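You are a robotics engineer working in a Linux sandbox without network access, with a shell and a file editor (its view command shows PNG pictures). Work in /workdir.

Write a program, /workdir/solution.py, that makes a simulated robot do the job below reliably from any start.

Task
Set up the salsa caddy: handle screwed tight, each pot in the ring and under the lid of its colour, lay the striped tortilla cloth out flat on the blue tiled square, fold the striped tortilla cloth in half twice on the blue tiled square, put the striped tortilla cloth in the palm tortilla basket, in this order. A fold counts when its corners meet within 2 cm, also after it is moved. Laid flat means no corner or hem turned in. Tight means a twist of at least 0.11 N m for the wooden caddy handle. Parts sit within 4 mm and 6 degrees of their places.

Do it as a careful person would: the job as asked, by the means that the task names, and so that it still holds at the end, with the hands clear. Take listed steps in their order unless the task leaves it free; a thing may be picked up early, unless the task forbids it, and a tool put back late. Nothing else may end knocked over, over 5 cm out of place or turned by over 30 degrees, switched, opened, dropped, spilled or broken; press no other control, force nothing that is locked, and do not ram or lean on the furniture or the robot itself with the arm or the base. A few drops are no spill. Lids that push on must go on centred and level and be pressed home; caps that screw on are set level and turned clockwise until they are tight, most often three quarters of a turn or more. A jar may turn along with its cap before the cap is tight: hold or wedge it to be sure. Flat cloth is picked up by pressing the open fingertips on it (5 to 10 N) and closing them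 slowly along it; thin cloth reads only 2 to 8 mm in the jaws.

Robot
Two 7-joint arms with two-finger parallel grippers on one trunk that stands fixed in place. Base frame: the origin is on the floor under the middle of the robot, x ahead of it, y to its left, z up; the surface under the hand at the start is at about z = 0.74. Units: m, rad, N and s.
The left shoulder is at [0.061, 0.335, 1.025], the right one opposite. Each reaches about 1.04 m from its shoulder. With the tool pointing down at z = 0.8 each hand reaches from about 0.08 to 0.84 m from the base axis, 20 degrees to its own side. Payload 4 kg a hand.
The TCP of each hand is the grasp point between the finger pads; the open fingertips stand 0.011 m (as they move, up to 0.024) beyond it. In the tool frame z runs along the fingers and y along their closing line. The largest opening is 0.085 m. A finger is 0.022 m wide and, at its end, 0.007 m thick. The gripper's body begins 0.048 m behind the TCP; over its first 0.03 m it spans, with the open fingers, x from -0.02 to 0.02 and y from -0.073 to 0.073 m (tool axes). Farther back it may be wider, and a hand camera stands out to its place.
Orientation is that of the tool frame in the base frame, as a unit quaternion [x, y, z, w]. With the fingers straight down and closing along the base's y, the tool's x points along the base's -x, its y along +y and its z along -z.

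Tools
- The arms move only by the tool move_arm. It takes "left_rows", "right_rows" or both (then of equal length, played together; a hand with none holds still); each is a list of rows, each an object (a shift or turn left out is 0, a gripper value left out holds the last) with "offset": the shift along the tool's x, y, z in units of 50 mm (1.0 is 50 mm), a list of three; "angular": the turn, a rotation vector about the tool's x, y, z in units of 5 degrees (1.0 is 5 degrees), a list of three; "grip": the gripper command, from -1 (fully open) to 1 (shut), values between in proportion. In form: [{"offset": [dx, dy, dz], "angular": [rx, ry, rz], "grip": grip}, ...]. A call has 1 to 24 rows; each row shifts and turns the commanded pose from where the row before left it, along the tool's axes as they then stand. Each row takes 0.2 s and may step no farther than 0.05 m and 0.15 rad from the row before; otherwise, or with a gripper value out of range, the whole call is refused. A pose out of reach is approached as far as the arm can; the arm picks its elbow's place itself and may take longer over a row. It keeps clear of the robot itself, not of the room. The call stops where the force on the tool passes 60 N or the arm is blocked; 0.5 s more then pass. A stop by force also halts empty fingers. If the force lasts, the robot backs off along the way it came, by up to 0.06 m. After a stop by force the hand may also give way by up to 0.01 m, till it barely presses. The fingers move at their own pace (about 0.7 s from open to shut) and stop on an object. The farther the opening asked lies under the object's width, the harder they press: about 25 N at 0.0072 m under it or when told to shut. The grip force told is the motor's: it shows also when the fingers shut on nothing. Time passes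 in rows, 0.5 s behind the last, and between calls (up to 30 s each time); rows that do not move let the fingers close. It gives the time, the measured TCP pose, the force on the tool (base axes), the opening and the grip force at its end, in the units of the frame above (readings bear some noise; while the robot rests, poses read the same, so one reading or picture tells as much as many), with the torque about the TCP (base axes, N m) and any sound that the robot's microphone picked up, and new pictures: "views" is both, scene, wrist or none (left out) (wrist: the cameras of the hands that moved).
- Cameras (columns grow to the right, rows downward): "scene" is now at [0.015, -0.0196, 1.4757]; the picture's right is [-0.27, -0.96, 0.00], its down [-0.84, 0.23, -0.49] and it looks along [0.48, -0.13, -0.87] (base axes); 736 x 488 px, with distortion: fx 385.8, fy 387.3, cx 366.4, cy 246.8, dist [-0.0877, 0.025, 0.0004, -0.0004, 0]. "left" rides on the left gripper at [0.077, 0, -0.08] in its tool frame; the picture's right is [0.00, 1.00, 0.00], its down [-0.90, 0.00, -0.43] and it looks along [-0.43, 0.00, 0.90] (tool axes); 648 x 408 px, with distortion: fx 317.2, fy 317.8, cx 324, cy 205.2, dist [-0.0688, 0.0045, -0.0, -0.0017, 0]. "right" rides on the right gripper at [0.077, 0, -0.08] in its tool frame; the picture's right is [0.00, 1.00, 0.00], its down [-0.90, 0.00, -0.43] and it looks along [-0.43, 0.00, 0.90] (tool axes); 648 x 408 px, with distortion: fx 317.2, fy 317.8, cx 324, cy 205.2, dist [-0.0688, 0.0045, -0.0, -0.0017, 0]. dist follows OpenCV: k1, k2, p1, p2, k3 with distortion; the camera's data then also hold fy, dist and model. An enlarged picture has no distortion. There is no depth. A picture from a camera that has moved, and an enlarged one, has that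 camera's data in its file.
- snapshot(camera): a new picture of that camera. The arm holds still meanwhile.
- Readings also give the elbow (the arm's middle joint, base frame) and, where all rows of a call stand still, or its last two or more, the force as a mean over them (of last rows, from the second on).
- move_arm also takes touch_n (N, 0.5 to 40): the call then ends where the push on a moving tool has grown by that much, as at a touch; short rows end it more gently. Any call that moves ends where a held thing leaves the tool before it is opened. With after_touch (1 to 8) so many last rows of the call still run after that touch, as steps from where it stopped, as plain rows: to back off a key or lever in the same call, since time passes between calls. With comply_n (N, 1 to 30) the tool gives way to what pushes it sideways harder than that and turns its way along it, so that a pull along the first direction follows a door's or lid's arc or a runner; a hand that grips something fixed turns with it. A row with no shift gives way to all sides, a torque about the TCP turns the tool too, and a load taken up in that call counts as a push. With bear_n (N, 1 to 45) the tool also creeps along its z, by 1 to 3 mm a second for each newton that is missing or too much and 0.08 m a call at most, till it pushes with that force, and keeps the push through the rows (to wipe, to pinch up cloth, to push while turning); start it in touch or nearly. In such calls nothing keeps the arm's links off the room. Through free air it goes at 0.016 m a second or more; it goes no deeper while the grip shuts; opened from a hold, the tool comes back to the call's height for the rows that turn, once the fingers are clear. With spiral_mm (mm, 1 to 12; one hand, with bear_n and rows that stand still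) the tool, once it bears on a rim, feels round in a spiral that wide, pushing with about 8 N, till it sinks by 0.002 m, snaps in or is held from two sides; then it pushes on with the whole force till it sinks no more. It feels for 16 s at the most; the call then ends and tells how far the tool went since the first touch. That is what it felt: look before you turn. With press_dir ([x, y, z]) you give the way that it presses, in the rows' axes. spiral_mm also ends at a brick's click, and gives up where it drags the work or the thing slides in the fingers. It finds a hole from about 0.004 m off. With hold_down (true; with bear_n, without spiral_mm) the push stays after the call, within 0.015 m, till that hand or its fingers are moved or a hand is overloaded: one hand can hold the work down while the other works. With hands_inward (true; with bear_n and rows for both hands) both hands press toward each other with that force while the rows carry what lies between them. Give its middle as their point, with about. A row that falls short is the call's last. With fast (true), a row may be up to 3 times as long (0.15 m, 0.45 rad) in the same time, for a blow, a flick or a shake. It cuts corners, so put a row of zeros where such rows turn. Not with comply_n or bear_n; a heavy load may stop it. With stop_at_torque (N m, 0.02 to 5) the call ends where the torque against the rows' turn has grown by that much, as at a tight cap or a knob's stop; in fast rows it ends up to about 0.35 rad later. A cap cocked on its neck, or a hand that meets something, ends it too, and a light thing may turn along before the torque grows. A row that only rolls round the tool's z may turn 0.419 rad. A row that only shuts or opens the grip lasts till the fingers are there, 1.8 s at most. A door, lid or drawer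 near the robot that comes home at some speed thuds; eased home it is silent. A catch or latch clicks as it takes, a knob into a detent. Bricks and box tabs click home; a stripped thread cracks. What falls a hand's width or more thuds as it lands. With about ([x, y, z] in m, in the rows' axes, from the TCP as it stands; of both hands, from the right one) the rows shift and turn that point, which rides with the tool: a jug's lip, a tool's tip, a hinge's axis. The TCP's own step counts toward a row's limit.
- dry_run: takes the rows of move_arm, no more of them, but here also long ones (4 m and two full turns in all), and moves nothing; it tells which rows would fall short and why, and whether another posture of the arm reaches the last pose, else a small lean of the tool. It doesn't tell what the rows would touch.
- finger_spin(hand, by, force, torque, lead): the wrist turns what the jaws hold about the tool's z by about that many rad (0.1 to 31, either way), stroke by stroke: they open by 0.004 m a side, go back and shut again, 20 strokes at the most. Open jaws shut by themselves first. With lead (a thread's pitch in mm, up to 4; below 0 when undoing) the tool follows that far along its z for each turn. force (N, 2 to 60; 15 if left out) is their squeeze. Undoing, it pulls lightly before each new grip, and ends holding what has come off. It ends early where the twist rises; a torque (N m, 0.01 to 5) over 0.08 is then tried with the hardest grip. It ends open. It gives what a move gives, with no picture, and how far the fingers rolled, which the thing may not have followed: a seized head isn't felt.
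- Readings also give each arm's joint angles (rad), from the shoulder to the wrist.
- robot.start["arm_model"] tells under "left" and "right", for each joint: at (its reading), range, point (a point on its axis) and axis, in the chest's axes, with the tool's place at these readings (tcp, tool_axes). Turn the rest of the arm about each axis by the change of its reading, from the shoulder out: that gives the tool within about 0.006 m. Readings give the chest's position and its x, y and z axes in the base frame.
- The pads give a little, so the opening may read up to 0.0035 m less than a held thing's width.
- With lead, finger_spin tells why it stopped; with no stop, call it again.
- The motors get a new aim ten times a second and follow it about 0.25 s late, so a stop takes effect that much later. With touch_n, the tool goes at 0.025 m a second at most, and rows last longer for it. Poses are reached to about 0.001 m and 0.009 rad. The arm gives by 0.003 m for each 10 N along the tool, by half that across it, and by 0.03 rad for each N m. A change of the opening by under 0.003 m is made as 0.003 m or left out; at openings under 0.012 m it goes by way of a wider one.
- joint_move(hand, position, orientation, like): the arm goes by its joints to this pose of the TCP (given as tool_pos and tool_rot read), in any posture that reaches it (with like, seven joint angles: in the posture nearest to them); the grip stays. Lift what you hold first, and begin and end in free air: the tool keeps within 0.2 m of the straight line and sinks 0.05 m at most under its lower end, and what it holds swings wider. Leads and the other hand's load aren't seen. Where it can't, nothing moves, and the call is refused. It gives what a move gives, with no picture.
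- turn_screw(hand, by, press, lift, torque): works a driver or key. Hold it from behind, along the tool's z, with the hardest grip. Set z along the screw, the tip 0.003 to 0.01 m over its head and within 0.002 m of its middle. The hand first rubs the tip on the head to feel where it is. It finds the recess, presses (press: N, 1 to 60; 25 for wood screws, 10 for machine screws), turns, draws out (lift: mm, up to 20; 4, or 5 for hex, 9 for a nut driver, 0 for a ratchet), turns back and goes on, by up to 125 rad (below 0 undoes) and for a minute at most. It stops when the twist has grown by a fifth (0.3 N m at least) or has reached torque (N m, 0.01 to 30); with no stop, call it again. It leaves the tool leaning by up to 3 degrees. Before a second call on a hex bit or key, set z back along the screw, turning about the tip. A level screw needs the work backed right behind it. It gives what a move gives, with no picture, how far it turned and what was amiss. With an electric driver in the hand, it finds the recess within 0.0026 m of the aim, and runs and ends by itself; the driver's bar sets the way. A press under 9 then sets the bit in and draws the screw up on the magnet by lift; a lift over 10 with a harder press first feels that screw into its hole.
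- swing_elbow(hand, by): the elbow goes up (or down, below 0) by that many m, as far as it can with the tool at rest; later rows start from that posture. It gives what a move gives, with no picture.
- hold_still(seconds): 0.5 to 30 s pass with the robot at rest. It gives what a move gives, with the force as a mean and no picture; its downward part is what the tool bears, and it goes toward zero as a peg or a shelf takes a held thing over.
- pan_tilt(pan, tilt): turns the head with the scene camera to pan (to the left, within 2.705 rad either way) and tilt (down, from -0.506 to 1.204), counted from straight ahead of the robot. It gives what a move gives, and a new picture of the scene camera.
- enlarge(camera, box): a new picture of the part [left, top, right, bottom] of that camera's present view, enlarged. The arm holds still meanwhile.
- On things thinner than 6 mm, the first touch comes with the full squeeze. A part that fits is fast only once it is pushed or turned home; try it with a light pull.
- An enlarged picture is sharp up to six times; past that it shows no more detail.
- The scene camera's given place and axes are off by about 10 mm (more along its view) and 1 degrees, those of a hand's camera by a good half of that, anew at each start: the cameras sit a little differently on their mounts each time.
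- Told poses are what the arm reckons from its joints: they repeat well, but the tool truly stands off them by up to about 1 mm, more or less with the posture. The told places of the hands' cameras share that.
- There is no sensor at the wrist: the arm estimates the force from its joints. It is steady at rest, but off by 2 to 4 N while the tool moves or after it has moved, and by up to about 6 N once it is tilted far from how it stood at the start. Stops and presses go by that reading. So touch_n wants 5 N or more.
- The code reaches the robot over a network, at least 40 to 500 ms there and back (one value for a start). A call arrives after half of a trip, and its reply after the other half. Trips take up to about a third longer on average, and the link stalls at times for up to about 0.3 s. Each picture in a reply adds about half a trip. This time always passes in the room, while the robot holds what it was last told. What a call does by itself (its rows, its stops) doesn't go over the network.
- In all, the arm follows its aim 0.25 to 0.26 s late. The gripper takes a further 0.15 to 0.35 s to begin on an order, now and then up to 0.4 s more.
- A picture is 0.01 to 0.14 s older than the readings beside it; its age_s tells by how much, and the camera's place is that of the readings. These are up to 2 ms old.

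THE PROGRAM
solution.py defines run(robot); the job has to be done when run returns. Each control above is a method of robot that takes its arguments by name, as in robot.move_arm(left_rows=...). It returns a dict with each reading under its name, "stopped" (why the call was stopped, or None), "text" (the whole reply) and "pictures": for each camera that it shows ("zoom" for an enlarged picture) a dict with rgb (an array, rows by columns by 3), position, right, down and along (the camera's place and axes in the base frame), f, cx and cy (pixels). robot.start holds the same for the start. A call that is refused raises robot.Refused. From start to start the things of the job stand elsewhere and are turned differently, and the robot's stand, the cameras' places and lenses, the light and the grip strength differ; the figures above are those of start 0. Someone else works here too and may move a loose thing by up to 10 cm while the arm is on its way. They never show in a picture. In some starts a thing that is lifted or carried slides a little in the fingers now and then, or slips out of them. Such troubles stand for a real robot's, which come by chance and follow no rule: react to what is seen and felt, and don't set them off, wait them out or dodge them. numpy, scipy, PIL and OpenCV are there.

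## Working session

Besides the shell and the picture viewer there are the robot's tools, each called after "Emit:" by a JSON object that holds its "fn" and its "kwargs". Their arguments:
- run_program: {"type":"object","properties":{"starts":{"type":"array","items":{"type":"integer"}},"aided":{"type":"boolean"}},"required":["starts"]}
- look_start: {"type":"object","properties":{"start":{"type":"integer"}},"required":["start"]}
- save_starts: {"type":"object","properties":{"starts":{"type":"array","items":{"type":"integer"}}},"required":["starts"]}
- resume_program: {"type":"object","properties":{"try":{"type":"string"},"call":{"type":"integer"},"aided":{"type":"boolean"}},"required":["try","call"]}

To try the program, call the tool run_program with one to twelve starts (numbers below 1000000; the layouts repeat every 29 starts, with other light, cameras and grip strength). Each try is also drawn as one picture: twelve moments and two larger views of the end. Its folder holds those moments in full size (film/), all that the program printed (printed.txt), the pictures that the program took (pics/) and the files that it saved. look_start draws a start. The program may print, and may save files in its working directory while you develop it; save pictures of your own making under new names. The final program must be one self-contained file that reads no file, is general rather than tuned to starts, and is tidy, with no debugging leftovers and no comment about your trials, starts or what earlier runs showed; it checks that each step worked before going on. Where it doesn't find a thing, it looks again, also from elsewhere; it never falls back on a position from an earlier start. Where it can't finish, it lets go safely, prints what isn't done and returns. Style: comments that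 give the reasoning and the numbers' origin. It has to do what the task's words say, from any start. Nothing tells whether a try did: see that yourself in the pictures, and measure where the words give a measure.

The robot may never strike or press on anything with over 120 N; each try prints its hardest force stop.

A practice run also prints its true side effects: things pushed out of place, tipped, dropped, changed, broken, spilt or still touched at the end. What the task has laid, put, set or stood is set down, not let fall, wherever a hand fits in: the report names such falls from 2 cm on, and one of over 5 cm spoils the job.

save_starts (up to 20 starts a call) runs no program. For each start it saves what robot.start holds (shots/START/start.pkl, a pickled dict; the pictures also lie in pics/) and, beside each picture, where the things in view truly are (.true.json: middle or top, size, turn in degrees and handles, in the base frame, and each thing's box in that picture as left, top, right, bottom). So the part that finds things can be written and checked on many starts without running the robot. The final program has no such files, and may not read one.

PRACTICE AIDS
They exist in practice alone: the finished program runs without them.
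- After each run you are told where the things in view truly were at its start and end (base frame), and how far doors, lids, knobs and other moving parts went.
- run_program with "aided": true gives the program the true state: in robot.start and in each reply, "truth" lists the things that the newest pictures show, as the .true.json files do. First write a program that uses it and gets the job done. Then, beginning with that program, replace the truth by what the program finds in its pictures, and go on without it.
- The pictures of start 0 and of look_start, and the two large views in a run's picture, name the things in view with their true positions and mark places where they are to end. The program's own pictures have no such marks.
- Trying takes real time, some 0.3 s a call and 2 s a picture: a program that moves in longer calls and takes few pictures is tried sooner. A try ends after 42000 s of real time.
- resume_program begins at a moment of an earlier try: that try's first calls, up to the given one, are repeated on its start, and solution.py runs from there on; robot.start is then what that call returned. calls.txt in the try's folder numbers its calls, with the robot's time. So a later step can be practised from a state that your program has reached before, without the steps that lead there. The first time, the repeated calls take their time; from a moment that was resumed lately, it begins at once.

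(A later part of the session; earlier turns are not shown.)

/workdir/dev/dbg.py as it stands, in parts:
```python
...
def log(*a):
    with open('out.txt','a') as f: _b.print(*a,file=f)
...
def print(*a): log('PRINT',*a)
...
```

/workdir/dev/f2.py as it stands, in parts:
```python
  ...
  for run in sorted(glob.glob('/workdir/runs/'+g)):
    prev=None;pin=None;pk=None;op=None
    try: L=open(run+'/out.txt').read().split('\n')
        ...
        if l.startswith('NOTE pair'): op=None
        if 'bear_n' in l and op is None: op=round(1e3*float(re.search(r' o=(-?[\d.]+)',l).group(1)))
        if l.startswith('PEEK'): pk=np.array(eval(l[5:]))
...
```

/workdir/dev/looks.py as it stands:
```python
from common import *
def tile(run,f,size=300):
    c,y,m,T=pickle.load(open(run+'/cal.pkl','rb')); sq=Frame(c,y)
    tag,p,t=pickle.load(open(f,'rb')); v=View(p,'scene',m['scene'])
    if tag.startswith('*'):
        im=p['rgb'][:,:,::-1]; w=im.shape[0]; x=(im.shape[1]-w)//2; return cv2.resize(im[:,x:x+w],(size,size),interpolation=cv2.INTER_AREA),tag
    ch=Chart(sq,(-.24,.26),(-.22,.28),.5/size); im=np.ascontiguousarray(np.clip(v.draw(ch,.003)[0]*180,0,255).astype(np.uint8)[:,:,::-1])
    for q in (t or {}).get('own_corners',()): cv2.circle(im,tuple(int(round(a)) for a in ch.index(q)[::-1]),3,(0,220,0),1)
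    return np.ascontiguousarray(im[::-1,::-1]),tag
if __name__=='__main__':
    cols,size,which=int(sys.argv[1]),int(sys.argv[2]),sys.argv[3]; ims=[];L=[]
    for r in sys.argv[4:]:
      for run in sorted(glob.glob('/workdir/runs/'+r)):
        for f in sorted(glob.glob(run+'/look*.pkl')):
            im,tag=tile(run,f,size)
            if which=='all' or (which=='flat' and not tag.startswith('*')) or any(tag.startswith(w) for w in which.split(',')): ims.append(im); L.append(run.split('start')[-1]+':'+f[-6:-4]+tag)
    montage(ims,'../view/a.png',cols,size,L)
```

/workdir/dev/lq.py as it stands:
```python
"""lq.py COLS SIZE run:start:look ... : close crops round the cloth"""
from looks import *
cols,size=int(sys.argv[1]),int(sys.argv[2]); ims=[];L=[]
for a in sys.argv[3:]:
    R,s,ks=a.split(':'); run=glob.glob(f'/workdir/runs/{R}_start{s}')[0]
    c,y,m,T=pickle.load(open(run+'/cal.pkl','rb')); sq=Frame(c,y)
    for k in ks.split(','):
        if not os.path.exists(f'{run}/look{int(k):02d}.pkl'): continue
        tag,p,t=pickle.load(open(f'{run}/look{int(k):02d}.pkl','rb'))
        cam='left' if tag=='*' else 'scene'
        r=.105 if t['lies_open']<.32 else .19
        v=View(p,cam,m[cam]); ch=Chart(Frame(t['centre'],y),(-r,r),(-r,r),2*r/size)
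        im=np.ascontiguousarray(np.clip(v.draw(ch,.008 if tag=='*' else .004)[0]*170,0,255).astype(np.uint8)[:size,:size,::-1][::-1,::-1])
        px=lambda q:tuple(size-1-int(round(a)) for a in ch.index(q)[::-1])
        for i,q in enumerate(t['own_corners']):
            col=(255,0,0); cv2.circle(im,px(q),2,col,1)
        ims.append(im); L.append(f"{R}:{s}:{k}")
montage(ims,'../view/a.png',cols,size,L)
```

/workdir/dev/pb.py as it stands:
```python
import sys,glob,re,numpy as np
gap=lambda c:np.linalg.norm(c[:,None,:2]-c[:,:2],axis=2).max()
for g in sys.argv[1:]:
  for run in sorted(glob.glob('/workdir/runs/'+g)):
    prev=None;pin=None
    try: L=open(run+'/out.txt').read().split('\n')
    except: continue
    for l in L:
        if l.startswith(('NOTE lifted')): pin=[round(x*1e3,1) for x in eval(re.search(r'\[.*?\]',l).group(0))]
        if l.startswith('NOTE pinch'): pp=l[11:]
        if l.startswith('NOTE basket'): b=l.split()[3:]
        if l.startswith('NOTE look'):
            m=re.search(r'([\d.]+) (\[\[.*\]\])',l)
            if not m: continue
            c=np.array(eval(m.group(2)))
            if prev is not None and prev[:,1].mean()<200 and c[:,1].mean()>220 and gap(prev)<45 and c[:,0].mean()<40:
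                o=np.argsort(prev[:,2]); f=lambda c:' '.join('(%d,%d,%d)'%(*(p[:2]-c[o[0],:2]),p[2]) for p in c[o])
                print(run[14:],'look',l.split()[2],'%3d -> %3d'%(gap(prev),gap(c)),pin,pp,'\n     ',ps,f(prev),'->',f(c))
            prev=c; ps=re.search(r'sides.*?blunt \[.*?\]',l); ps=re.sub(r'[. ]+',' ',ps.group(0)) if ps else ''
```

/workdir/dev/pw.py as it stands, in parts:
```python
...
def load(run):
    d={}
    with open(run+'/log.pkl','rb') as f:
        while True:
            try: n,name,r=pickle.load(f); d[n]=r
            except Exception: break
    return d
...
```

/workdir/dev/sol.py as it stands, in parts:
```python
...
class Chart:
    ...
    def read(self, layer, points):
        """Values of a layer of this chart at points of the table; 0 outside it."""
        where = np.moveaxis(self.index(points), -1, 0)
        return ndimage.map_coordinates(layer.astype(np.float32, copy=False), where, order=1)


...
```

```bash
cd /workdir/dev; cat src/20_motion.py | sed -n 50,196p
```

```text
    """The pose that puts the hand's camera at `eye`. Tipped by 0.25 rad, the part of its picture
    that the fingers leave free is centred on what lies straight below; `lean` turns it from there."""
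    return within_reach(hand, eye, pointing_down(yaw, lean) @ turned([0, 0.25, 0]), CAMERA_AT)


class Leg:
    """One straight stretch of a move. poses: {hand: (position, orientation) or None to stay};
    opening: of those hands' jaws, set at once, or (from, to) to go there evenly."""

    def __init__(self, poses, speed=0.22, opening=None, rows=1):
        self.poses, self.speed, self.opening, self.rows = poses, speed, opening, rows


class Rig:
    """The robot's controls, in terms of poses in the base frame."""

    def __init__(self, robot):
        self.robot, self.state = robot, robot.start
        self.mounts = {camera: np.zeros(6) for camera in ("scene",) + HANDS}
        self.head = robot.start["pictures"].get("scene")

    def call(self, control, **arguments):
        try:
            reply = getattr(self.robot, control)(**arguments)
        except self.robot.Refused as refusal:
            raise Trouble(f"{control} was refused: {refusal}") from None
        if "left_tool_pos" in reply:
            self.state = reply
        return reply

    def pos(self, hand):
        return np.array(self.state[f"{hand}_tool_pos"])

    def rot(self, hand):
        return Rotation.from_quat(self.state[f"{hand}_tool_rot"]).as_matrix()

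    def opening(self, hand):
        return self.state[f"{hand}_opening"]

    def force(self, hand):
        return np.array(self.state.get(f"{hand}_mean force", self.state[f"{hand}_ft_force"]))

    def shifted(self, hand, shift):
        return self.pos(hand) + shift, self.rot(hand)

    def raised(self, hand, height):
        """The present pose, moved up to `height` over the table if it is lower."""
        return self.shifted(hand, UP * max(0.0, TABLE + height - self.pos(hand)[2]))

    def rows(self, legs):
        """The rows of move_arm for these legs. Position, yaw and lean change evenly, and the yaw
        goes the way round that stays within the last joint's range."""
        hands = [hand for hand in HANDS if any(hand in leg.poses for leg in legs)]
        rows, now = {hand: [] for hand in hands}, {}
        for hand in hands:
            pos, (yaw, lean) = self.pos(hand), yaw_and_lean(self.rot(hand))
            by_joint = np.pi + heading(pos - SHOULDER[hand]) - SIDE[hand] * self.state[f"{hand}_joint angles"][6]
            now[hand] = np.concatenate([pos, [by_joint + wrap(yaw - by_joint)], lean])
        for leg in legs:
            goal, count = dict(now), leg.rows
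            for hand, pose in leg.poses.items():
                if pose is None:
                    continue
                yaw, lean = yaw_and_lean(pose[1])
                middle = np.pi + heading(pose[0] - SHOULDER[hand])
                yaw = now[hand][3] + wrap(yaw - now[hand][3])
                if abs(yaw - middle) > np.pi and abs(yaw - now[hand][3]) > 0.3:
                    yaw = middle + wrap(yaw - middle)
                goal[hand] = np.concatenate([pose[0], [yaw], lean])
                change = goal[hand] - now[hand]
                # The wrist keeps to the speed too: a quick lean swings the elbow, and the tool strays.
                way = max(np.linalg.norm(change[:3]), WRIST_BACK * np.linalg.norm(change[4:]))
                count = max(count, way / (leg.speed * ROW_TIME), np.linalg.norm(change[3:]) / 0.13)     # 0.15 rad is allowed
            count = int(np.ceil(count))
            for hand in hands:
                steps = np.linspace(now[hand], goal[hand], count + 1)
                for number, (a, b) in enumerate(zip(steps, steps[1:]), 1):
                    rot = pointing_down(a[3], a[4:])
                    row = {"offset": (rot.T @ (b[:3] - a[:3]) / 0.05).tolist(),
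                           "angular": (rotvec_of(rot.T @ pointing_down(b[3], b[4:])) / np.radians(5)).tolist()}
                    if leg.opening is not None and hand in leg.poses:
                        first, last = np.broadcast_to(leg.opening, 2)
                        width = first + (last - first) * number / count
                        row["grip"] = float(np.clip(1 - 2 * width / OPEN, -1, 1))
                    rows[hand].append(row)
            now = goal
        return rows

    def move(self, *legs, **options):
        """Run the legs. Returns whether a stop that was asked for (touch_n, stop_at_torque)
        ended them; any other stop, or a pose out of reach, raises Trouble."""
        rows = self.rows(legs)
        for first in range(0, len(next(iter(rows.values()))), 24):
            reply = self.call("move_arm", **{f"{hand}_rows": part[first:first + 24] for hand, part in rows.items()},
                              **options)
            if reply["stopped"] and "asked" in reply["stopped"]:
                return True
            if reply["stopped"]:
                raise (Slipped if "left the tool" in reply["stopped"] else Trouble)(reply["stopped"])
            if "out of reach" in reply["text"]:
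                raise FellShort("a pose was out of reach")
        return False

    def go(self, hand, pose=None, speed=0.22, opening=None, rows=1, **options):
        return self.move(Leg({hand: pose}, speed, opening, rows), **options)

    def home(self, hand):
        """High up beside the work, the elbow straight up, the last joint in mid-range."""
        if self.pos(hand)[2] < TABLE + 0.22:
            x, y, _ = self.pos(hand)
            y = SIDE[hand] * max(SIDE[hand] * y, -0.12)     # out from under the other arm as it rises
            self.go(hand, reaching(hand, above((x, y), 0.24), *yaw_and_lean(self.rot(hand))))
        self.call("joint_move", hand=hand, position=[0.46, 0.40 * SIDE[hand], TABLE + 0.31],
                  orientation=Rotation.from_matrix(pointing_down(np.pi)).as_quat().tolist(),
                  like=[-0.17, 0.27, 0.0, 1.55, 0.0, 1.3, 0.17])

    def unwind(self, hand):
        """Work close to the shoulder winds the first joints up toward their ends; undo that."""
        angles = self.state[f"{hand}_joint angles"]
        if abs(angles[0]) > 1.5 or abs(angles[2]) > 0.7:
            self.home(hand)

    def snap(self, camera):
        return View(self.call("snapshot", camera=camera)["pictures"][camera], camera, self.mounts[camera])

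    def look_from(self, hand, xy, height, yaw=np.pi, lean=(0, 0, 0)):
        """The view of a hand's camera from this place, or from as near to it as the arm gets."""
        with contextlib.suppress(FellShort):
            self.go(hand, looking(hand, above(xy, height), yaw, lean), opening=OPEN)
        return self.snap(hand)

    def turn_head(self, xy):
        """Aim the scene camera, which stands 0.74 m over the table, at a point on it."""
        tilt = min(np.arctan2(0.74, np.hypot(*xy[:2])), 1.2)
        self.head = self.call("pan_tilt", pan=heading(xy), tilt=float(tilt))["pictures"]["scene"]
        return View(self.head, "scene", self.mounts["scene"])

    def zoom(self, xy, radius):
        """The scene camera's enlarged view of the table within `radius` of xy."""
        ring = above(xy[:2] + radius * toward(np.arange(8) * np.pi / 4).T, 0.02)
        pixels = View(self.head, "scene", self.mounts["scene"]).project(ring)
        size = np.array(self.head["rgb"].shape[1::-1])
        low, high = np.clip(pixels.min(axis=0), 0, size - 60), np.clip(pixels.max(axis=0), 60, size)
        box = [int(value) for value in (*low, *high)]
        return View(self.call("enlarge", camera="scene", box=box)["pictures"]["zoom"], "scene", self.mounts["scene"])
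```

```bash
cd /workdir/dev; grep -n "def fold_second" -A14 ../runs/104_start199/solution.py | cut -c1-170; grep -n "^def pinch" -A28 ../runs/104_start199/solution.py | cut -c1-170; timeout 120 python3 lq.py 4 380 120:218:21,25,29,44 120:233:8,13,35,45,52,59 120:222:12 120:220:22
```

```text
1760:    def fold_second(self, sheet, wider, least):
1761-        """The left side is the open one. The fingers hardly drag the lower layer there; it gets
1762-        into the pinch only if that is well in from the hem, wide, and pressed hard."""
1763-        left, right = sheet.corners[[0, 1]].mean(axis=0), sheet.corners[[2, 3]].mean(axis=0)
1764-        start = station(left + 0.03 * unit(right - left), right + 0.016 * unit(left - right))
1765-        return self.carry_doubled(start, [(self.spot, FOLD_OVER_EDGE)], PINCH + 0.005 + wider, least, force=16, layered=True)
1766-
1767-    def put_away(self, sheet, wider, least):
1768-        """Take the packet by its last fold. The inner fingers stay in place while the outer ones
1769-        push the fold up against them, so that the layers don't slide on each other."""
1770-        self.look_at_basket()
1771-        left, _, _, right = sheet.corners
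1772-        across, opening = unit(left - right), PINCH + wider
1773-        start = station(left - 0.022 * across, right + 0.018 * across)
1774-        start[:2] -= (opening / 2 - 0.017) * toward(start[2])
1315:def pinch(rig, goals, force=7, layered=False):
1316-    """Press on the cloth and close slowly along it, while the hands slide to their goals. For the
1317-    last 0.012 m the press is eased, or the cloth would climb up outside the fingers and keep a kink;
1318-    not so if it is `layered`, since the lower layers would slide out. The jaws shut in two steps:
1319-    they give their full squeeze only to what they meet within 0.006 m. Returns whether every hand has got some."""
1320-    hands = list(goals)
1321-    press(rig, hands, force)
1322-    goals = level_with(rig, goals)
1323-    for _ in range(3):
1324-        with contextlib.suppress(Slipped):      # a heap that gives way between the fingers is reported so too
1325-            width = max(rig.opening(hand) for hand in hands)
1326-            gather = Leg(goals, opening=(width, 0.012), rows=max(1, (width - 0.012) / 0.0041))
1327-            if layered:
1328-                rig.move(gather, Leg(goals, opening=0.005, rows=3), Leg(goals, opening=0, rows=4), bear_n=force)
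1329-            else:
1330-                rig.move(gather, bear_n=force)
1331-                rig.move(*(Leg({hand: rig.shifted(hand, rise * UP) for hand in hands}, opening=opening, rows=rows)
1332-                           for rise, opening, rows in ((0.0025, None, 1), (0.0035, 0.005, 3), (0.005, 0, 4))))
1333-            break
1334-    note("pinch", [rig.opening(hand) for hand in hands], [rig.state[hand + "_finger_force"] for hand in hands])
1335-    return min(rig.opening(hand) for hand in hands) > HELD
1336-
1337-
1338-def check_hold(rig, hands):
1339-    if min(rig.opening(hand) for hand in hands) < HELD:
1340-        raise Slipped("the cloth slipped out of the fingers")
1341-
1342-
1343-def station(left, right, height=0.004):
```

View /workdir/view/a.png

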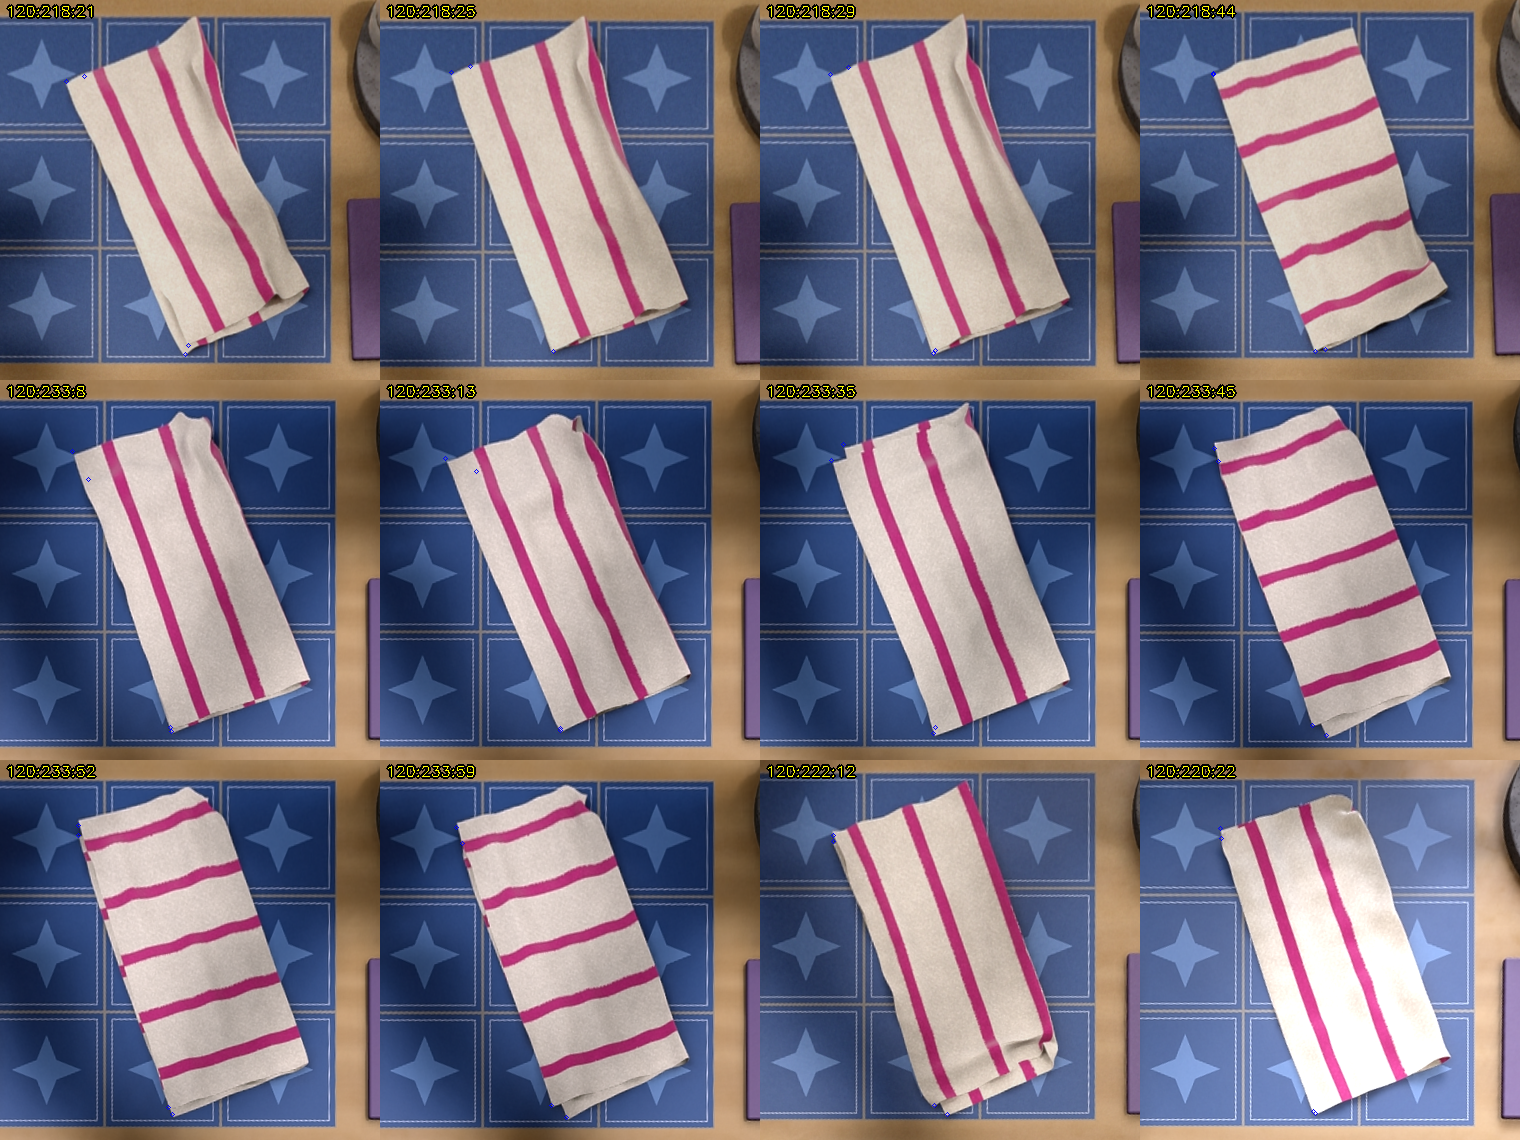

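```bash
cd /workdir/dev; cat > fi.py <<'E'
"""fold 1: true insets against outcome"""
import sys,glob,re,numpy as np
from scipy.spatial.transform import Rotation as Ro
import pickle
for g in sys.argv[1:]:
  for run in sorted(glob.glob('/workdir/runs/'+g)):
    try: L=open(run+'/out.txt').read().split('\n')
    except: continue
    c0,y,m,T=pickle.load(open(run+'/cal.pkl','rb'))
    S={}
    with open(run+'/log.pkl','rb') as f:
        while True:
            try: n,name,r=pickle.load(f); S[n]=r
            except Exception: break
    prev=None;act=None
    for i,l in enumerate(L):
        if 'bear_n' in l and l.startswith('  #'): n=int(l.split()[0][1:])
        if l.startswith('NOTE pinch'): pp=re.sub(r'0\.00(\d)(\d?)',r'\1.\2',l[11:]).replace(',','')
        if l.startswith('NOTE act'): act=l.split()[2]
        if l.startswith('NOTE look'):
            mm=re.search(r'([\d.]+) (\[\[.*\]\])',l)
            if not mm: continue
            c=np.array(eval(mm.group(2)))
            ps=re.search(r'str.*?blunt \[.*?\]',l); ps=re.sub(r'[. ]+',' ',ps.group(0)).replace('sides ','').replace('blunt ','') if ps else ''
            if act=='fold_first':
                r=S[n]; out=[]
                for h,s in(('left',1),('right',-1)):
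                    R=Ro.from_quat(r[h+'_tool_rot']).as_matrix(); p=(np.array(r[h+'_tool_pos'])+.024*R[:,2])[:2]-c0[:2]
                    p=np.array([[np.cos(y),np.sin(y)],[-np.sin(y),np.cos(y)]])@p*1e3
                    mid=prev[np.argsort(-s*prev[:,1])[:2],:2].mean(axis=0)
                    out.append('%s in%3.0f dx%3.0f ln%5.2f'%(h[0],s*(mid[1]-p[1]),p[0]-mid[0],s*R[1,2]))
                bad=any('first fold' in x for x in L[i:i+3])
                print(run[14:].replace('_start',':'),l.split()[2],*out,pp,ps[6:],'BAD' if bad else '')
            prev=c;act=None
E
timeout 200 python3 fi.py '104*' '120*'
```

```text
104:199 6 l in 28 dx -1 ln-0.00 r in 27 dx -2 ln 0.00 [2. 2.] [24.5 24.1] 94 [296 148 290 148 ] [4 5 2 3 ] 
104:199 16 l in 29 dx -1 ln 0.00 r in 22 dx  0 ln 0.00 [2. 2.] [25.5 24.7] 94 [296 145 292 149 ] [6 5 4 0 ] 
104:200 8 l in 29 dx -1 ln-0.00 r in 29 dx -1 ln-0.00 [1.6 1.6] [41.5 40.5] 92 [302 146 286 148 ] [ 3 12 0 3 ] 
104:200 14 l in 26 dx -4 ln 0.00 r in 29 dx  5 ln-0.00 [1.9 1.6] [40.8 41.1] 94 [296 145 294 147 ] [5 3 3 3 ] 
104:201 7 l in 29 dx -3 ln 0.00 r in 27 dx -0 ln-0.00 [1.4 1.4] [35.3 35.5] 94 [296 144 293 146 ] [5 4 2 1 ] 
104:202 7 l in 28 dx  2 ln 0.00 r in 26 dx -2 ln-0.01 [2.1 2.1] [26.9 26.6] 94 [294 145 292 147 ] [5 5 2 1 ] 
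104:203 9 l in 24 dx -6 ln 0.00 r in 30 dx  1 ln 0.00 [2. 1.6] [35.3 34.3] 94 [297 141 287 146 ] [7 3 8 1 ] 
104:204 16 l in 24 dx -5 ln-0.00 r in 28 dx -0 ln-0.01 [1.9 1.9] [35.2 34.1] 94 [298 147 293 147 ] [5 3 3 2 ] 
104:205 9 l in 29 dx  1 ln 0.00 r in 28 dx -0 ln-0.01 [2. 3.1] [21.8 3.6] 86 [294 141 295 147 ] [2 4 4 2 ] 
104:205 14 l in 25 dx -0 ln 0.01 r in 27 dx -2 ln-0.00 [2. 2.] [21.5 22.1] 94 [301 143 292 147 ] [3 4 3 1 ] 
104:206 21 l in 29 dx -0 ln 0.00 r in 21 dx  4 ln 0.00 [1.5 2.] [29.7 30.2] 94 [298 149 294 147 ] [3 3 3 1 ] 
104:207 8 l in 28 dx  0 ln-0.00 r in 28 dx  1 ln-0.00 [1.4 1.4] [34.0 34.1] 94 [296 147 295 144 ] [3 4 2 1 ] 
104:207 18 l in 21 dx  1 ln-0.00 r in 32 dx -0 ln-0.00 [2.2 2.5] [34.0 33.6] 88 [296 138 291 147 ] [ 6 11 12 1 ] 
104:207 23 l in 25 dx  0 ln 0.00 r in 30 dx  1 ln-0.00 [2.2 2.2] [33.5 33.5] 93 [308 142 293 147 ] [ 3 21 7 2 ] 
104:217 13 l in 20 dx  5 ln 0.01 r in 29 dx -1 ln-0.00 [2. 2.] [25.2 24.5] 94 [302 147 290 146 ] [4 6 2 2 ] 
104:219 7 l in 26 dx -2 ln-0.00 r in 28 dx  1 ln 0.00 [2.1 2.1] [31.1 30.4] 93 [296 147 290 145 ] [5 4 2 1 ] 
104:219 14 l in 29 dx -0 ln 0.00 r in 25 dx -0 ln-0.00 [2.1 2.1] [30.7 30.6] 93 [298 145 293 146 ] [5 5 2 2 ] 
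104:219 25 l in 24 dx -3 ln 0.00 r in 29 dx -3 ln-0.01 [2.1 2.1] [30.7 31.0] 93 [302 145 293 147 ] [2 7 3 2 ] 
120:215 13 l in 30 dx -3 ln-0.00 r in 28 dx -0 ln 0.00 [2. 2.] [22.0 22.0] 94 [296 146 290 146 ] [4 4 2 2 ] 
120:215 33 l in 27 dx -0 ln 0.00 r in 26 dx -4 ln 0.00 [2. 2.] [21.7 22.0] 94 [291 148 291 145 ] [3 5 3 1 ] 
120:215 40 l in 28 dx -2 ln-0.00 r in 27 dx  1 ln-0.00 [2. 2.] [21.6 22.5] 94 [300 146 289 145 ] [7 8 3 2 ] 
120:216 11 l in 29 dx  1 ln 0.00 r in 27 dx -5 ln 0.00 [2.1 2.1] [38.1 37.7] 85 [295 138 289 149 ] [3 6 2 3 ] BAD
120:216 23 l in 26 dx  1 ln 0.00 r in 28 dx -1 ln 0.00 [2.1 2.1] [37.8 37.6] 94 [298 143 295 148 ] [6 3 2 1 ] 
120:216 46 l in 28 dx -1 ln-0.00 r in 26 dx  1 ln 0.00 [1.6 1.6] [37.3 37.6] 94 [295 145 294 145 ] [4 4 2 0 ] 
120:218 9 l in 27 dx  0 ln 0.00 r in 28 dx -3 ln-0.00 [2. 2.] [26.6 26.4] 95 [297 145 293 146 ] [6 4 2 3 ] 
120:218 21 l in 26 dx  0 ln 0.00 r in 29 dx  3 ln-0.01 [2. 2.] [26.6 26.8] 78 [296 140 295 138 ] [2 5 7 5 ] BAD
120:218 25 l in 26 dx -2 ln 0.00 r in 29 dx -0 ln-0.00 [2. 2.] [26.7 26.9] 81 [295 144 300 141 ] [4 3 6 6 ] BAD
120:218 29 l in 25 dx -1 ln-0.00 r in 29 dx  1 ln-0.00 [2. 2.] [27.1 26.8] 81 [294 146 303 137 ] [3 2 6 6 ] BAD
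120:218 33 l in 26 dx -0 ln-0.01 r in 29 dx -1 ln-0.00 [2. 2.] [26.9 26.5] 94 [303 145 296 138 ] [4 9 3 3 ] 
120:218 44 l in 28 dx  0 ln-0.00 r in 30 dx -2 ln-0.00 [2. 2.] [27.1 26.3] 93 [300 138 284 149 ] [6 6 2 4 ] BAD
120:220 10 l in 27 dx  0 ln-0.01 r in 31 dx  2 ln 0.00 [2. 2.] [25.7 25.6] 94 [295 144 296 145 ] [4 4 2 1 ] 
120:220 22 l in 25 dx -1 ln-0.00 r in 34 dx -1 ln-0.00 [2. 2.] [25.5 25.6] 93 [296 148 287 143 ] [ 5 6 3 12 ] BAD
120:220 34 l in 28 dx -1 ln-0.00 r in 27 dx -0 ln-0.00 [2. 2.] [25.3 25.7] 94 [293 147 294 146 ] [4 7 3 0 ] 
120:220 50 l in 31 dx  2 ln-0.01 r in 27 dx -1 ln-0.00 [2. 2.] [25.8 25.9] 94 [299 145 294 148 ] [4 5 5 3 ] 
120:221 7 l in 27 dx  1 ln 0.00 r in 28 dx -0 ln 0.00 [1.9 1.9] [21.7 21.7] 94 [297 146 291 145 ] [3 5 2 2 ] 
120:221 27 l in 29 dx -1 ln-0.00 r in 27 dx -1 ln-0.00 [1.9 1.9] [22.3 22.3] 94 [294 144 294 148 ] [5 6 2 1 ] 
120:221 51 l in 30 dx  2 ln-0.00 r in 22 dx  5 ln-0.00 [1.9 1.9] [22.3 22.1] 94 [295 140 282 149 ] [6 7 6 0 ] BAD
120:222 12 l in 24 dx -1 ln 0.00 r in 29 dx -2 ln 0.00 [2. 1.6] [35.9 35.6] 87 [304 144 295 145 ] [ 3 15 12 4 ] BAD
120:222 17 l in 25 dx -1 ln 0.00 r in 29 dx -2 ln 0.00 [2. 2.] [35.7 35.9] 94 [301 146 294 146 ] [4 4 3 2 ] 
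120:222 35 l in 27 dx -1 ln-0.01 r in 28 dx -3 ln-0.00 [2. 2.] [35.6 35.8] 91 [295 145 293 144 ] [6 4 3 1 ] 
120:223 23 l in 22 dx  9 ln-0.00 r in 27 dx -1 ln-0.01 [1.9 1.6] [40.7 40.9] 93 [303 146 292 146 ] [6 9 3 1 ] 
120:223 37 l in 26 dx  2 ln 0.00 r in 23 dx  6 ln-0.01 [1.9 1.6] [40.7 40.9] 94 [295 147 293 145 ] [3 7 4 1 ] 
120:224 12 l in 29 dx  2 ln-0.01 r in 27 dx -1 ln-0.01 [1.6 2.] [38.9 38.5] 94 [299 145 293 149 ] [5 6 3 5 ] 
120:224 23 l in 28 dx  1 ln-0.00 r in 26 dx  2 ln-0.00 [1.6 1.6] [39.4 39.2] 94 [296 146 294 147 ] [4 3 2 1 ] 
120:224 49 l in 29 dx  2 ln 0.00 r in 20 dx  7 ln-0.00 [2. 2.] [38.5 38.7] 93 [296 147 287 142 ] [7 6 2 5 ] 
120:225 6 l in 30 dx -2 ln 0.00 r in 28 dx -0 ln 0.00 [2. 1.6] [36.9 36.5] 93 [295 145 289 145 ] [4 5 2 1 ] 
120:225 47 l in 19 dx  7 ln 0.00 r in 30 dx -1 ln-0.00 [2. 1.6] [36.6 37.0] 93 [298 146 292 148 ] [3 6 2 1 ] 
120:225 60 l in 20 dx  7 ln 0.00 r in 29 dx  0 ln-0.00 [2. 1.6] [36.9 36.7] 93 [301 146 293 146 ] [5 8 5 2 ] 
120:226 14 l in 28 dx -4 ln-0.00 r in 28 dx -1 ln 0.00 [2. 2.] [25.7 25.9] 94 [298 146 295 145 ] [4 3 1 3 ] 
120:226 36 l in 30 dx -0 ln 0.01 r in 26 dx  0 ln 0.00 [2. 2.] [26.1 25.4] 94 [294 146 292 147 ] [4 4 3 1 ] 
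120:226 47 l in 29 dx  1 ln-0.00 r in 22 dx  5 ln 0.00 [2. 2.] [26.1 26.4] 94 [295 146 292 147 ] [4 5 3 1 ] 
120:232 7 l in 27 dx -3 ln 0.00 r in 26 dx  4 ln 0.00 [2.2 2.2] [23.6 24.2] 93 [297 145 294 145 ] [7 3 2 3 ] 
120:232 25 l in 27 dx  1 ln-0.01 r in 23 dx  1 ln 0.00 [2.2 2.2] [23.6 24.2] 92 [305 145 289 147 ] [ 6 10 4 4 ] BAD
120:233 8 l in 29 dx  0 ln-0.00 r in 28 dx -4 ln 0.00 [2. 2.] [33.9 34.0] 90 [293 146 290 132 ] [3 1 5 5 ] BAD
120:233 13 l in 32 dx  4 ln 0.00 r in 26 dx -2 ln-0.00 [2. 1.6] [33.9 33.5] 86 [290 139 291 142 ] [ 5 3 3 11 ] BAD
120:233 23 l in 28 dx -1 ln 0.00 r in 28 dx -1 ln-0.01 [1.6 2.] [34.4 34.3] 93 [295 146 292 146 ] [5 4 3 2 ] 
120:233 35 l in 31 dx -1 ln 0.00 r in 27 dx  1 ln-0.00 [2. 2.] [34.2 34.0] 93 [299 141 292 148 ] [12 2 3 2 ] BAD
120:233 45 l in 30 dx -0 ln-0.00 r in 27 dx -1 ln-0.00 [2. 1.6] [33.2 33.9] 93 [311 145 297 141 ] [ 5 10 3 14 ] BAD
120:233 52 l in 30 dx  0 ln 0.00 r in 27 dx -2 ln-0.00 [2. 2.] [34.0 33.9] 93 [308 146 298 144 ] [ 9 3 3 16 ] BAD
120:233 59 l in 26 dx  5 ln 0.00 r in 28 dx -3 ln-0.00 [2. 2.] [34.6 33.5] 93 [313 142 296 142 ] [ 8 10 2 13 ] BAD
```

```bash
cd /workdir/dev; cat > de.py <<'E'
import sys,glob,re,numpy as np
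out=[]
for run in sorted(glob.glob('/workdir/runs/*')):
    try: L=open(run+'/out.txt').read().split('\n')
    except: continue
    real=0;n=0;first=None;cnt=0
    for l in L:
        m=re.match(r'  #(\d+) ',l)
        if m: n=int(m.group(1))
        m=re.search(r' t=([\d.]+) real=(\d+)',l)
        if m: t,real=float(m.group(1)),int(m.group(2))
        if l.startswith('NOTE look'):
            mm=re.search(r'([\d.]+) (\[\[.*\]\])',l)
            if not mm: continue
            c=np.array(eval(mm.group(2)))
            if c.shape!=(4,3) or float(mm.group(1))<.975: continue
            s=np.linalg.norm((c-np.roll(c,1,0))[:,:2],axis=1)
            for i in range(4):
                if 8<=c[i,2]<=14 and max(s[i],s[(i+1)%4])<287 and min(s)>270:
                    cnt+=1
                    if not first: first=(real,t,run[14:],n,l.split()[2],c[i].tolist())
    if first: out.append(first+(cnt,))
for o in sorted(out)[:25]: print(o)
E
timeout 100 python3 de.py; for a in 215:14 218:10 220:11 224:13; do awk "/NOTE look ${a#*:} /{print p; exit} /real=/{p=\$0}" ../runs/120_start${a%:*}/out.txt | cut -c1-50; done; grep "#137 \|#136 " ../runs/103_start130/out.txt | cut -c1-60
```

```text
(1700, 1020.6, '120_start223', 435, '12', [-130, -137, 9], 12)
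(1821, 1017.2, '120_start225', 458, '13', [-133, -133, 9], 35)
(2601, 1127.4, '104_start217', 461, '8', [-131, 133, 14], 10)
(2917, 1131.1, '104_start206', 492, '11', [-134, -139, 13], 6)
(2918, 1041.8, '105_start231', 392, '10', [130, -139, 11], 2)
(3909, 1108.2, '105_start227', 474, '11', [155, 134, 8], 1)
(3946, 2039.4, '120_start232', 825, '30', [123, -126, 9], 21)
(4187, 1999.5, '120_start224', 913, '42', [-128, 138, 10], 6)
(4196, 1299.3, '104_start205', 586, '23', [-118, -122, 9], 13)
(4203, 1277.2, '105_start260', 563, '21', [139, 140, 10], 1)
(4552, 2089.3, '120_start221', 885, '42', [-131, 95, 8], 4)
(5320, 2453.7, '120_start215', 1007, '51', [-126, 153, 10], 1)
  #451 move_arm t=1102.2 real=1771  l[13] p=[0.459
  #403 move_arm t=964.9 real=1635  l[13] p=[0.4594
  #418 move_arm t=975.0 real=1657  l[13] p=[0.4601
  #451 move_arm t=996.6 real=1630  l[13] p=[0.4597
```

```bash
cd /workdir/dev; sed -i "s/if 'bear_n' in l and op is None/if 'bear_n' in l and ' o=' in l and op is None/; s/prev=None;pin=None;pk=None;op=None/prev=None;pin=None;pk=None;op=None;pp=''/" f2.py; timeout 60 python3 f2.py '120_start2[23][2356]' | tail -8 | cut -c1-200; for r in 106 107 108 109 110 111 112 113 114 115 116 117 118 119; do grep -h "^P " ../runs/${r}_*/out.txt | cut -c1-120 | tr '\n' ' '; timeout 60 python3 f2.py "$r*" | sed 's/ miss.*\] o / o /; s/hang \(\[[^]]*\]\).*gap/\1 gap/' | cut -c1-110; echo; done; cat r0.py; timeout 60 python3 pb.py '093*' '094*' '104*' '105*' | grep look | cut -c1-90
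```

```text
120:223 miss [-6  1] [-8  0] o 45 [3.2 2.7] [40.6 11.9] [2.4, 2.7] hang [35 47 44 44] (5,0,3) (1,2,5) (8,1,1) gap 8 [154 149 152 143 ] [4 3 5 4 ]
120:225 miss [-6 -3] [-4  0] o 40 [2.4 2.] [36.3 15.0] [1.6, 2.0] hang [-5 -2 44 40] (1,0,2) (47,71,5) (52,65,1) gap 85 [189 170 166 138 ] [ 4 42 24 6 ]
120:225 miss [2 4] [5 4] o 40 [2.4 2.4] [36.4 36.8] [2.0, 2.4] hang [45 33 50 36] (-17,-8,10) (3,4,7) (2,6,1) gap 25 [166 147 148 143 ] [ 2 15 4 5 ]
120:225 miss [4 2] [6 9] o 40 [2.8 2.8] [16.8 23.7] [2.8, 2.8] hang [49 39 48 44] (-9,-3,10) (-4,1,11) (1,4,1) gap 15 [150 151 153 143 ] [1 7 7 2 ]
120:226 miss [-3 -2] [-2 -2] o 44 [2.9 2.3] [25.8 26.0] [2.9, 2.3] hang [37 35 40 42] (-1,-4,2) (-1,-3,6) (4,-3,1) gap 7 [155 148 148 143 ] [3 3 4 3 ]
120:226 miss [-4  1] [-1  1] o 40 [3.5 2.3] [26.1 25.8] [3.2, 2.3] hang [33 36 42 40] (0,-4,3) (1,-3,3) (3,3,1) gap 7 [150 152 150 144 ] [2 3 5 2 ]
120:232 miss [ 7 -3] [ 8 -1] o 40 [2.9 3.2] [24.0 5.7] [2.2, 3.2] hang [ -8 -12  44  36] (-3,3,1) (58,93,10) (52,99,1) gap 111 [138 211 227 142 ] [ 4 2 73 0 ]
120:233 miss [-6  0] [8 4] o 45 [2.3 2.3] [7.1 34.0] [2.3, 2.3] hang [-2  5 65 49] (4,14,1) (60,90,1) (48,69,6) gap 108 [155 167 185 148 ] [11 24 34 3 ]
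P {'do': 'pa', 'rest': 14, 'bite': 27, 'open': 44, 'mid': 1} 
P {'do': 'pa', 'rest': 14, 'bite': 32, 'open': 48, 'mid': 1} 
P {'do': 'pa', 'rest': 14, 'bite': 23, 'open': 40, 'mid': 1} 
P {'do': 'pa', 'rest': 18, 'bite': 37, 'open': 52, 'mid': 1, 'rises': ((3, None, 1), (6, 5, 3), (7, 0, 4))} 
P {'do': 'pa', 'rest': 5, 'bite': 30, 'open': 46, 'step': 0.0083, 'one': ((4, 5, 1), (5, 0, 3)), 'full': 1} 
P {'do': 'pa', 'rest': 14, 'bite': 32, 'open': 48, 'mid': 1, 'show': 1} 
P {'do': 'pc', 'rest': 14, 'show': 1} 
P {'do': 'pc', 'rest': 14, 'bite': 40, 'open': 52, 'film': 1, 'path': [(-0.18, 0.23), (-0.18, 0.19), (-0.1, 0.17), (-0.0 
P {'do': 'pm', 'rest': 14} 
P {'do': 'pm', 'rest': 14, 'bite': 32, 'open': 48, 's': 8} 
P {'do': 'ps', 'rest': 14, 'series': [{'bite': 24, 'open': 40}, {'bite': 21, 'open': 38, 'rest': 12}, {'bite': 30, 'open 
P {'do': 'fm', 'rest': 0, 'then': {'rest': 14}} 117:130 o 43 [2.] [16.7] [2.0] [  1 -42  34  31] gap 220 [172 168 277 144 ] [48 1 32 22 ]

P {'il': 28} 118:130 o 40 [3.7 2.4] [14.3 15.8] [3.1, 2.4] [34 40 43 38] gap 9 [150 156 151 144 ] [ 3 4 9 11 ]

P {'il': 28, 'ir': 20, 'dx': 8, 'st': 1, 'on': 0} 119:130 o 40 [3.1 4.1] [16.0 10.6] [3.1, 3.7] [59 30 42 60] gap 44 [168 175 150 145 ] [ 0 34 4 5 ]

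CALS=[([0.4648036711796062, 0.08048392493279398], -0.0010225242409893092, {'scene': [-0.001906970984276569, -0.0033635648907065253, 0.005465933715456269, 0.008905206443643747, -0.0008093770921435666, -0.017342951416736634, -4.992268520870157e-05, -3.4098733907017526e-05, 2.7651975717484497e-05], 'left': [-0.0014259557601442843, -0.0016505806411072916, 0.002358543187730253, -0.0039451376241229925, -0.0032901390038072133, -0.014956271858800722, -2.7224425979897707e-05, -0.00010305114379369792, 0.00010500055001985164], 'right': [0.0028325919419081684, 0.002696269155640038, 0.000410088536890483, 0.0012400385898486202, -0.005120704658912121, -0.005019589648074382, 7.715696532140252e-05, 0.0001371950679736853, -6.755280631020886e-05]}, [0.585, -0.22]), ([0.4146588928613961, 0.030445779362523], 0.0007660050812391388, {'scene': [-0.005980289246319347, 0.00819171145813922, -0.008160136144971636, -0.007839271300279567, -0.00685829278732374, 0.0017817538521043177, 0.00011770557423978882, -4.140108413720146e-05, -2.78350065767355e-05], 'left': [0.0007204338962554565, 0.005393568947904113, -0.005780928548064711, -0.005231580255731234, 0.0010970796716394966, -0.013024341016283488, -0.000321281256889265, 0.00038334996716587344, -0.00016286452325597458], 'right': [-0.003527265272647649, 0.0012086741679739202, -0.006068034424443618, -0.0017801652486748335, -0.0004135519199078447, -0.006229140898946319, 0.00020285561791916684, -0.00034143978890260163, -0.00015673069121056226]}, [0.559, -0.22])]
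def resumed(robot):
    rig=Rig(robot); rig.head=rig.call('snapshot',camera='scene')['pictures']['scene']
    c,y,m,b=min(CALS,key=lambda e:dist(e[3],TRUTH['stone caddy base']['centre']))
    square=Frame(c,y); rig.mounts={k:np.array(v) for k,v in m.items()}
    keep('cal',(square.centre,square.yaw,rig.mounts,TRUTH))
    return rig,square
093_start186 look 9  10 ->  28 [3.2, 3.8] [0.0032, 0.0045] [7.9, 10.5] 
093_start193 look 11   5 ->   9 [3.6, 1.9] [0.0041, 0.0036] [8.6, 6.7] 
093_start194 look 14  18 ->  44 [2.9, 1.9] [0.0029, 0.0019] [18.6, 15.7] 
093_start197 look 10   8 ->  23 [2.9, 2.9] [0.0048, 0.0029] [5.6, 19.2] 
104_start199 look 9  10 ->  23 [3.2, 3.2] [0.004, 0.0044] [7.5, 5.8] 
104_start200 look 17  10 ->  32 [3.2, 3.2] [0.0035, 0.0032] [40.6, 9.5] 
104_start202 look 9   7 ->  50 [3.2, 2.8] [0.0037, 0.0028] [26.7, 26.6] 
104_start205 look 16  11 ->  48 [2.0, 3.7] [0.0037, 0.0041] [2.9, 2.9] 
104_start217 look 15   9 ->  43 [2.0, 3.5] [0.0053, 0.004] [4.4, 5.3] 
104_start219 look 16   7 ->  62 [1.7, 2.3] [0.008, 0.0027] [17.0, 30.7] 
104_start219 look 27  15 ->  24 [3.6, 2.7] [0.0036, 0.0063] [4.7, 7.2] 
105_start209 look 24   4 ->  19 [3.2, 3.5] [0.0035, 0.004] [7.3, 8.3] 
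105_start210 look 17   7 ->   7 [2.3, 3.2] [0.004, 0.0036] [28.7, 11.8] 
105_start214 look 11   7 ->   4 [3.1, 2.4] [0.0031, 0.0024] [36.8, 36.6] 
105_start230 look 14  15 -> 100 [2.0, 3.6] [0.0024, 0.004] [5.7, 6.6] 
```

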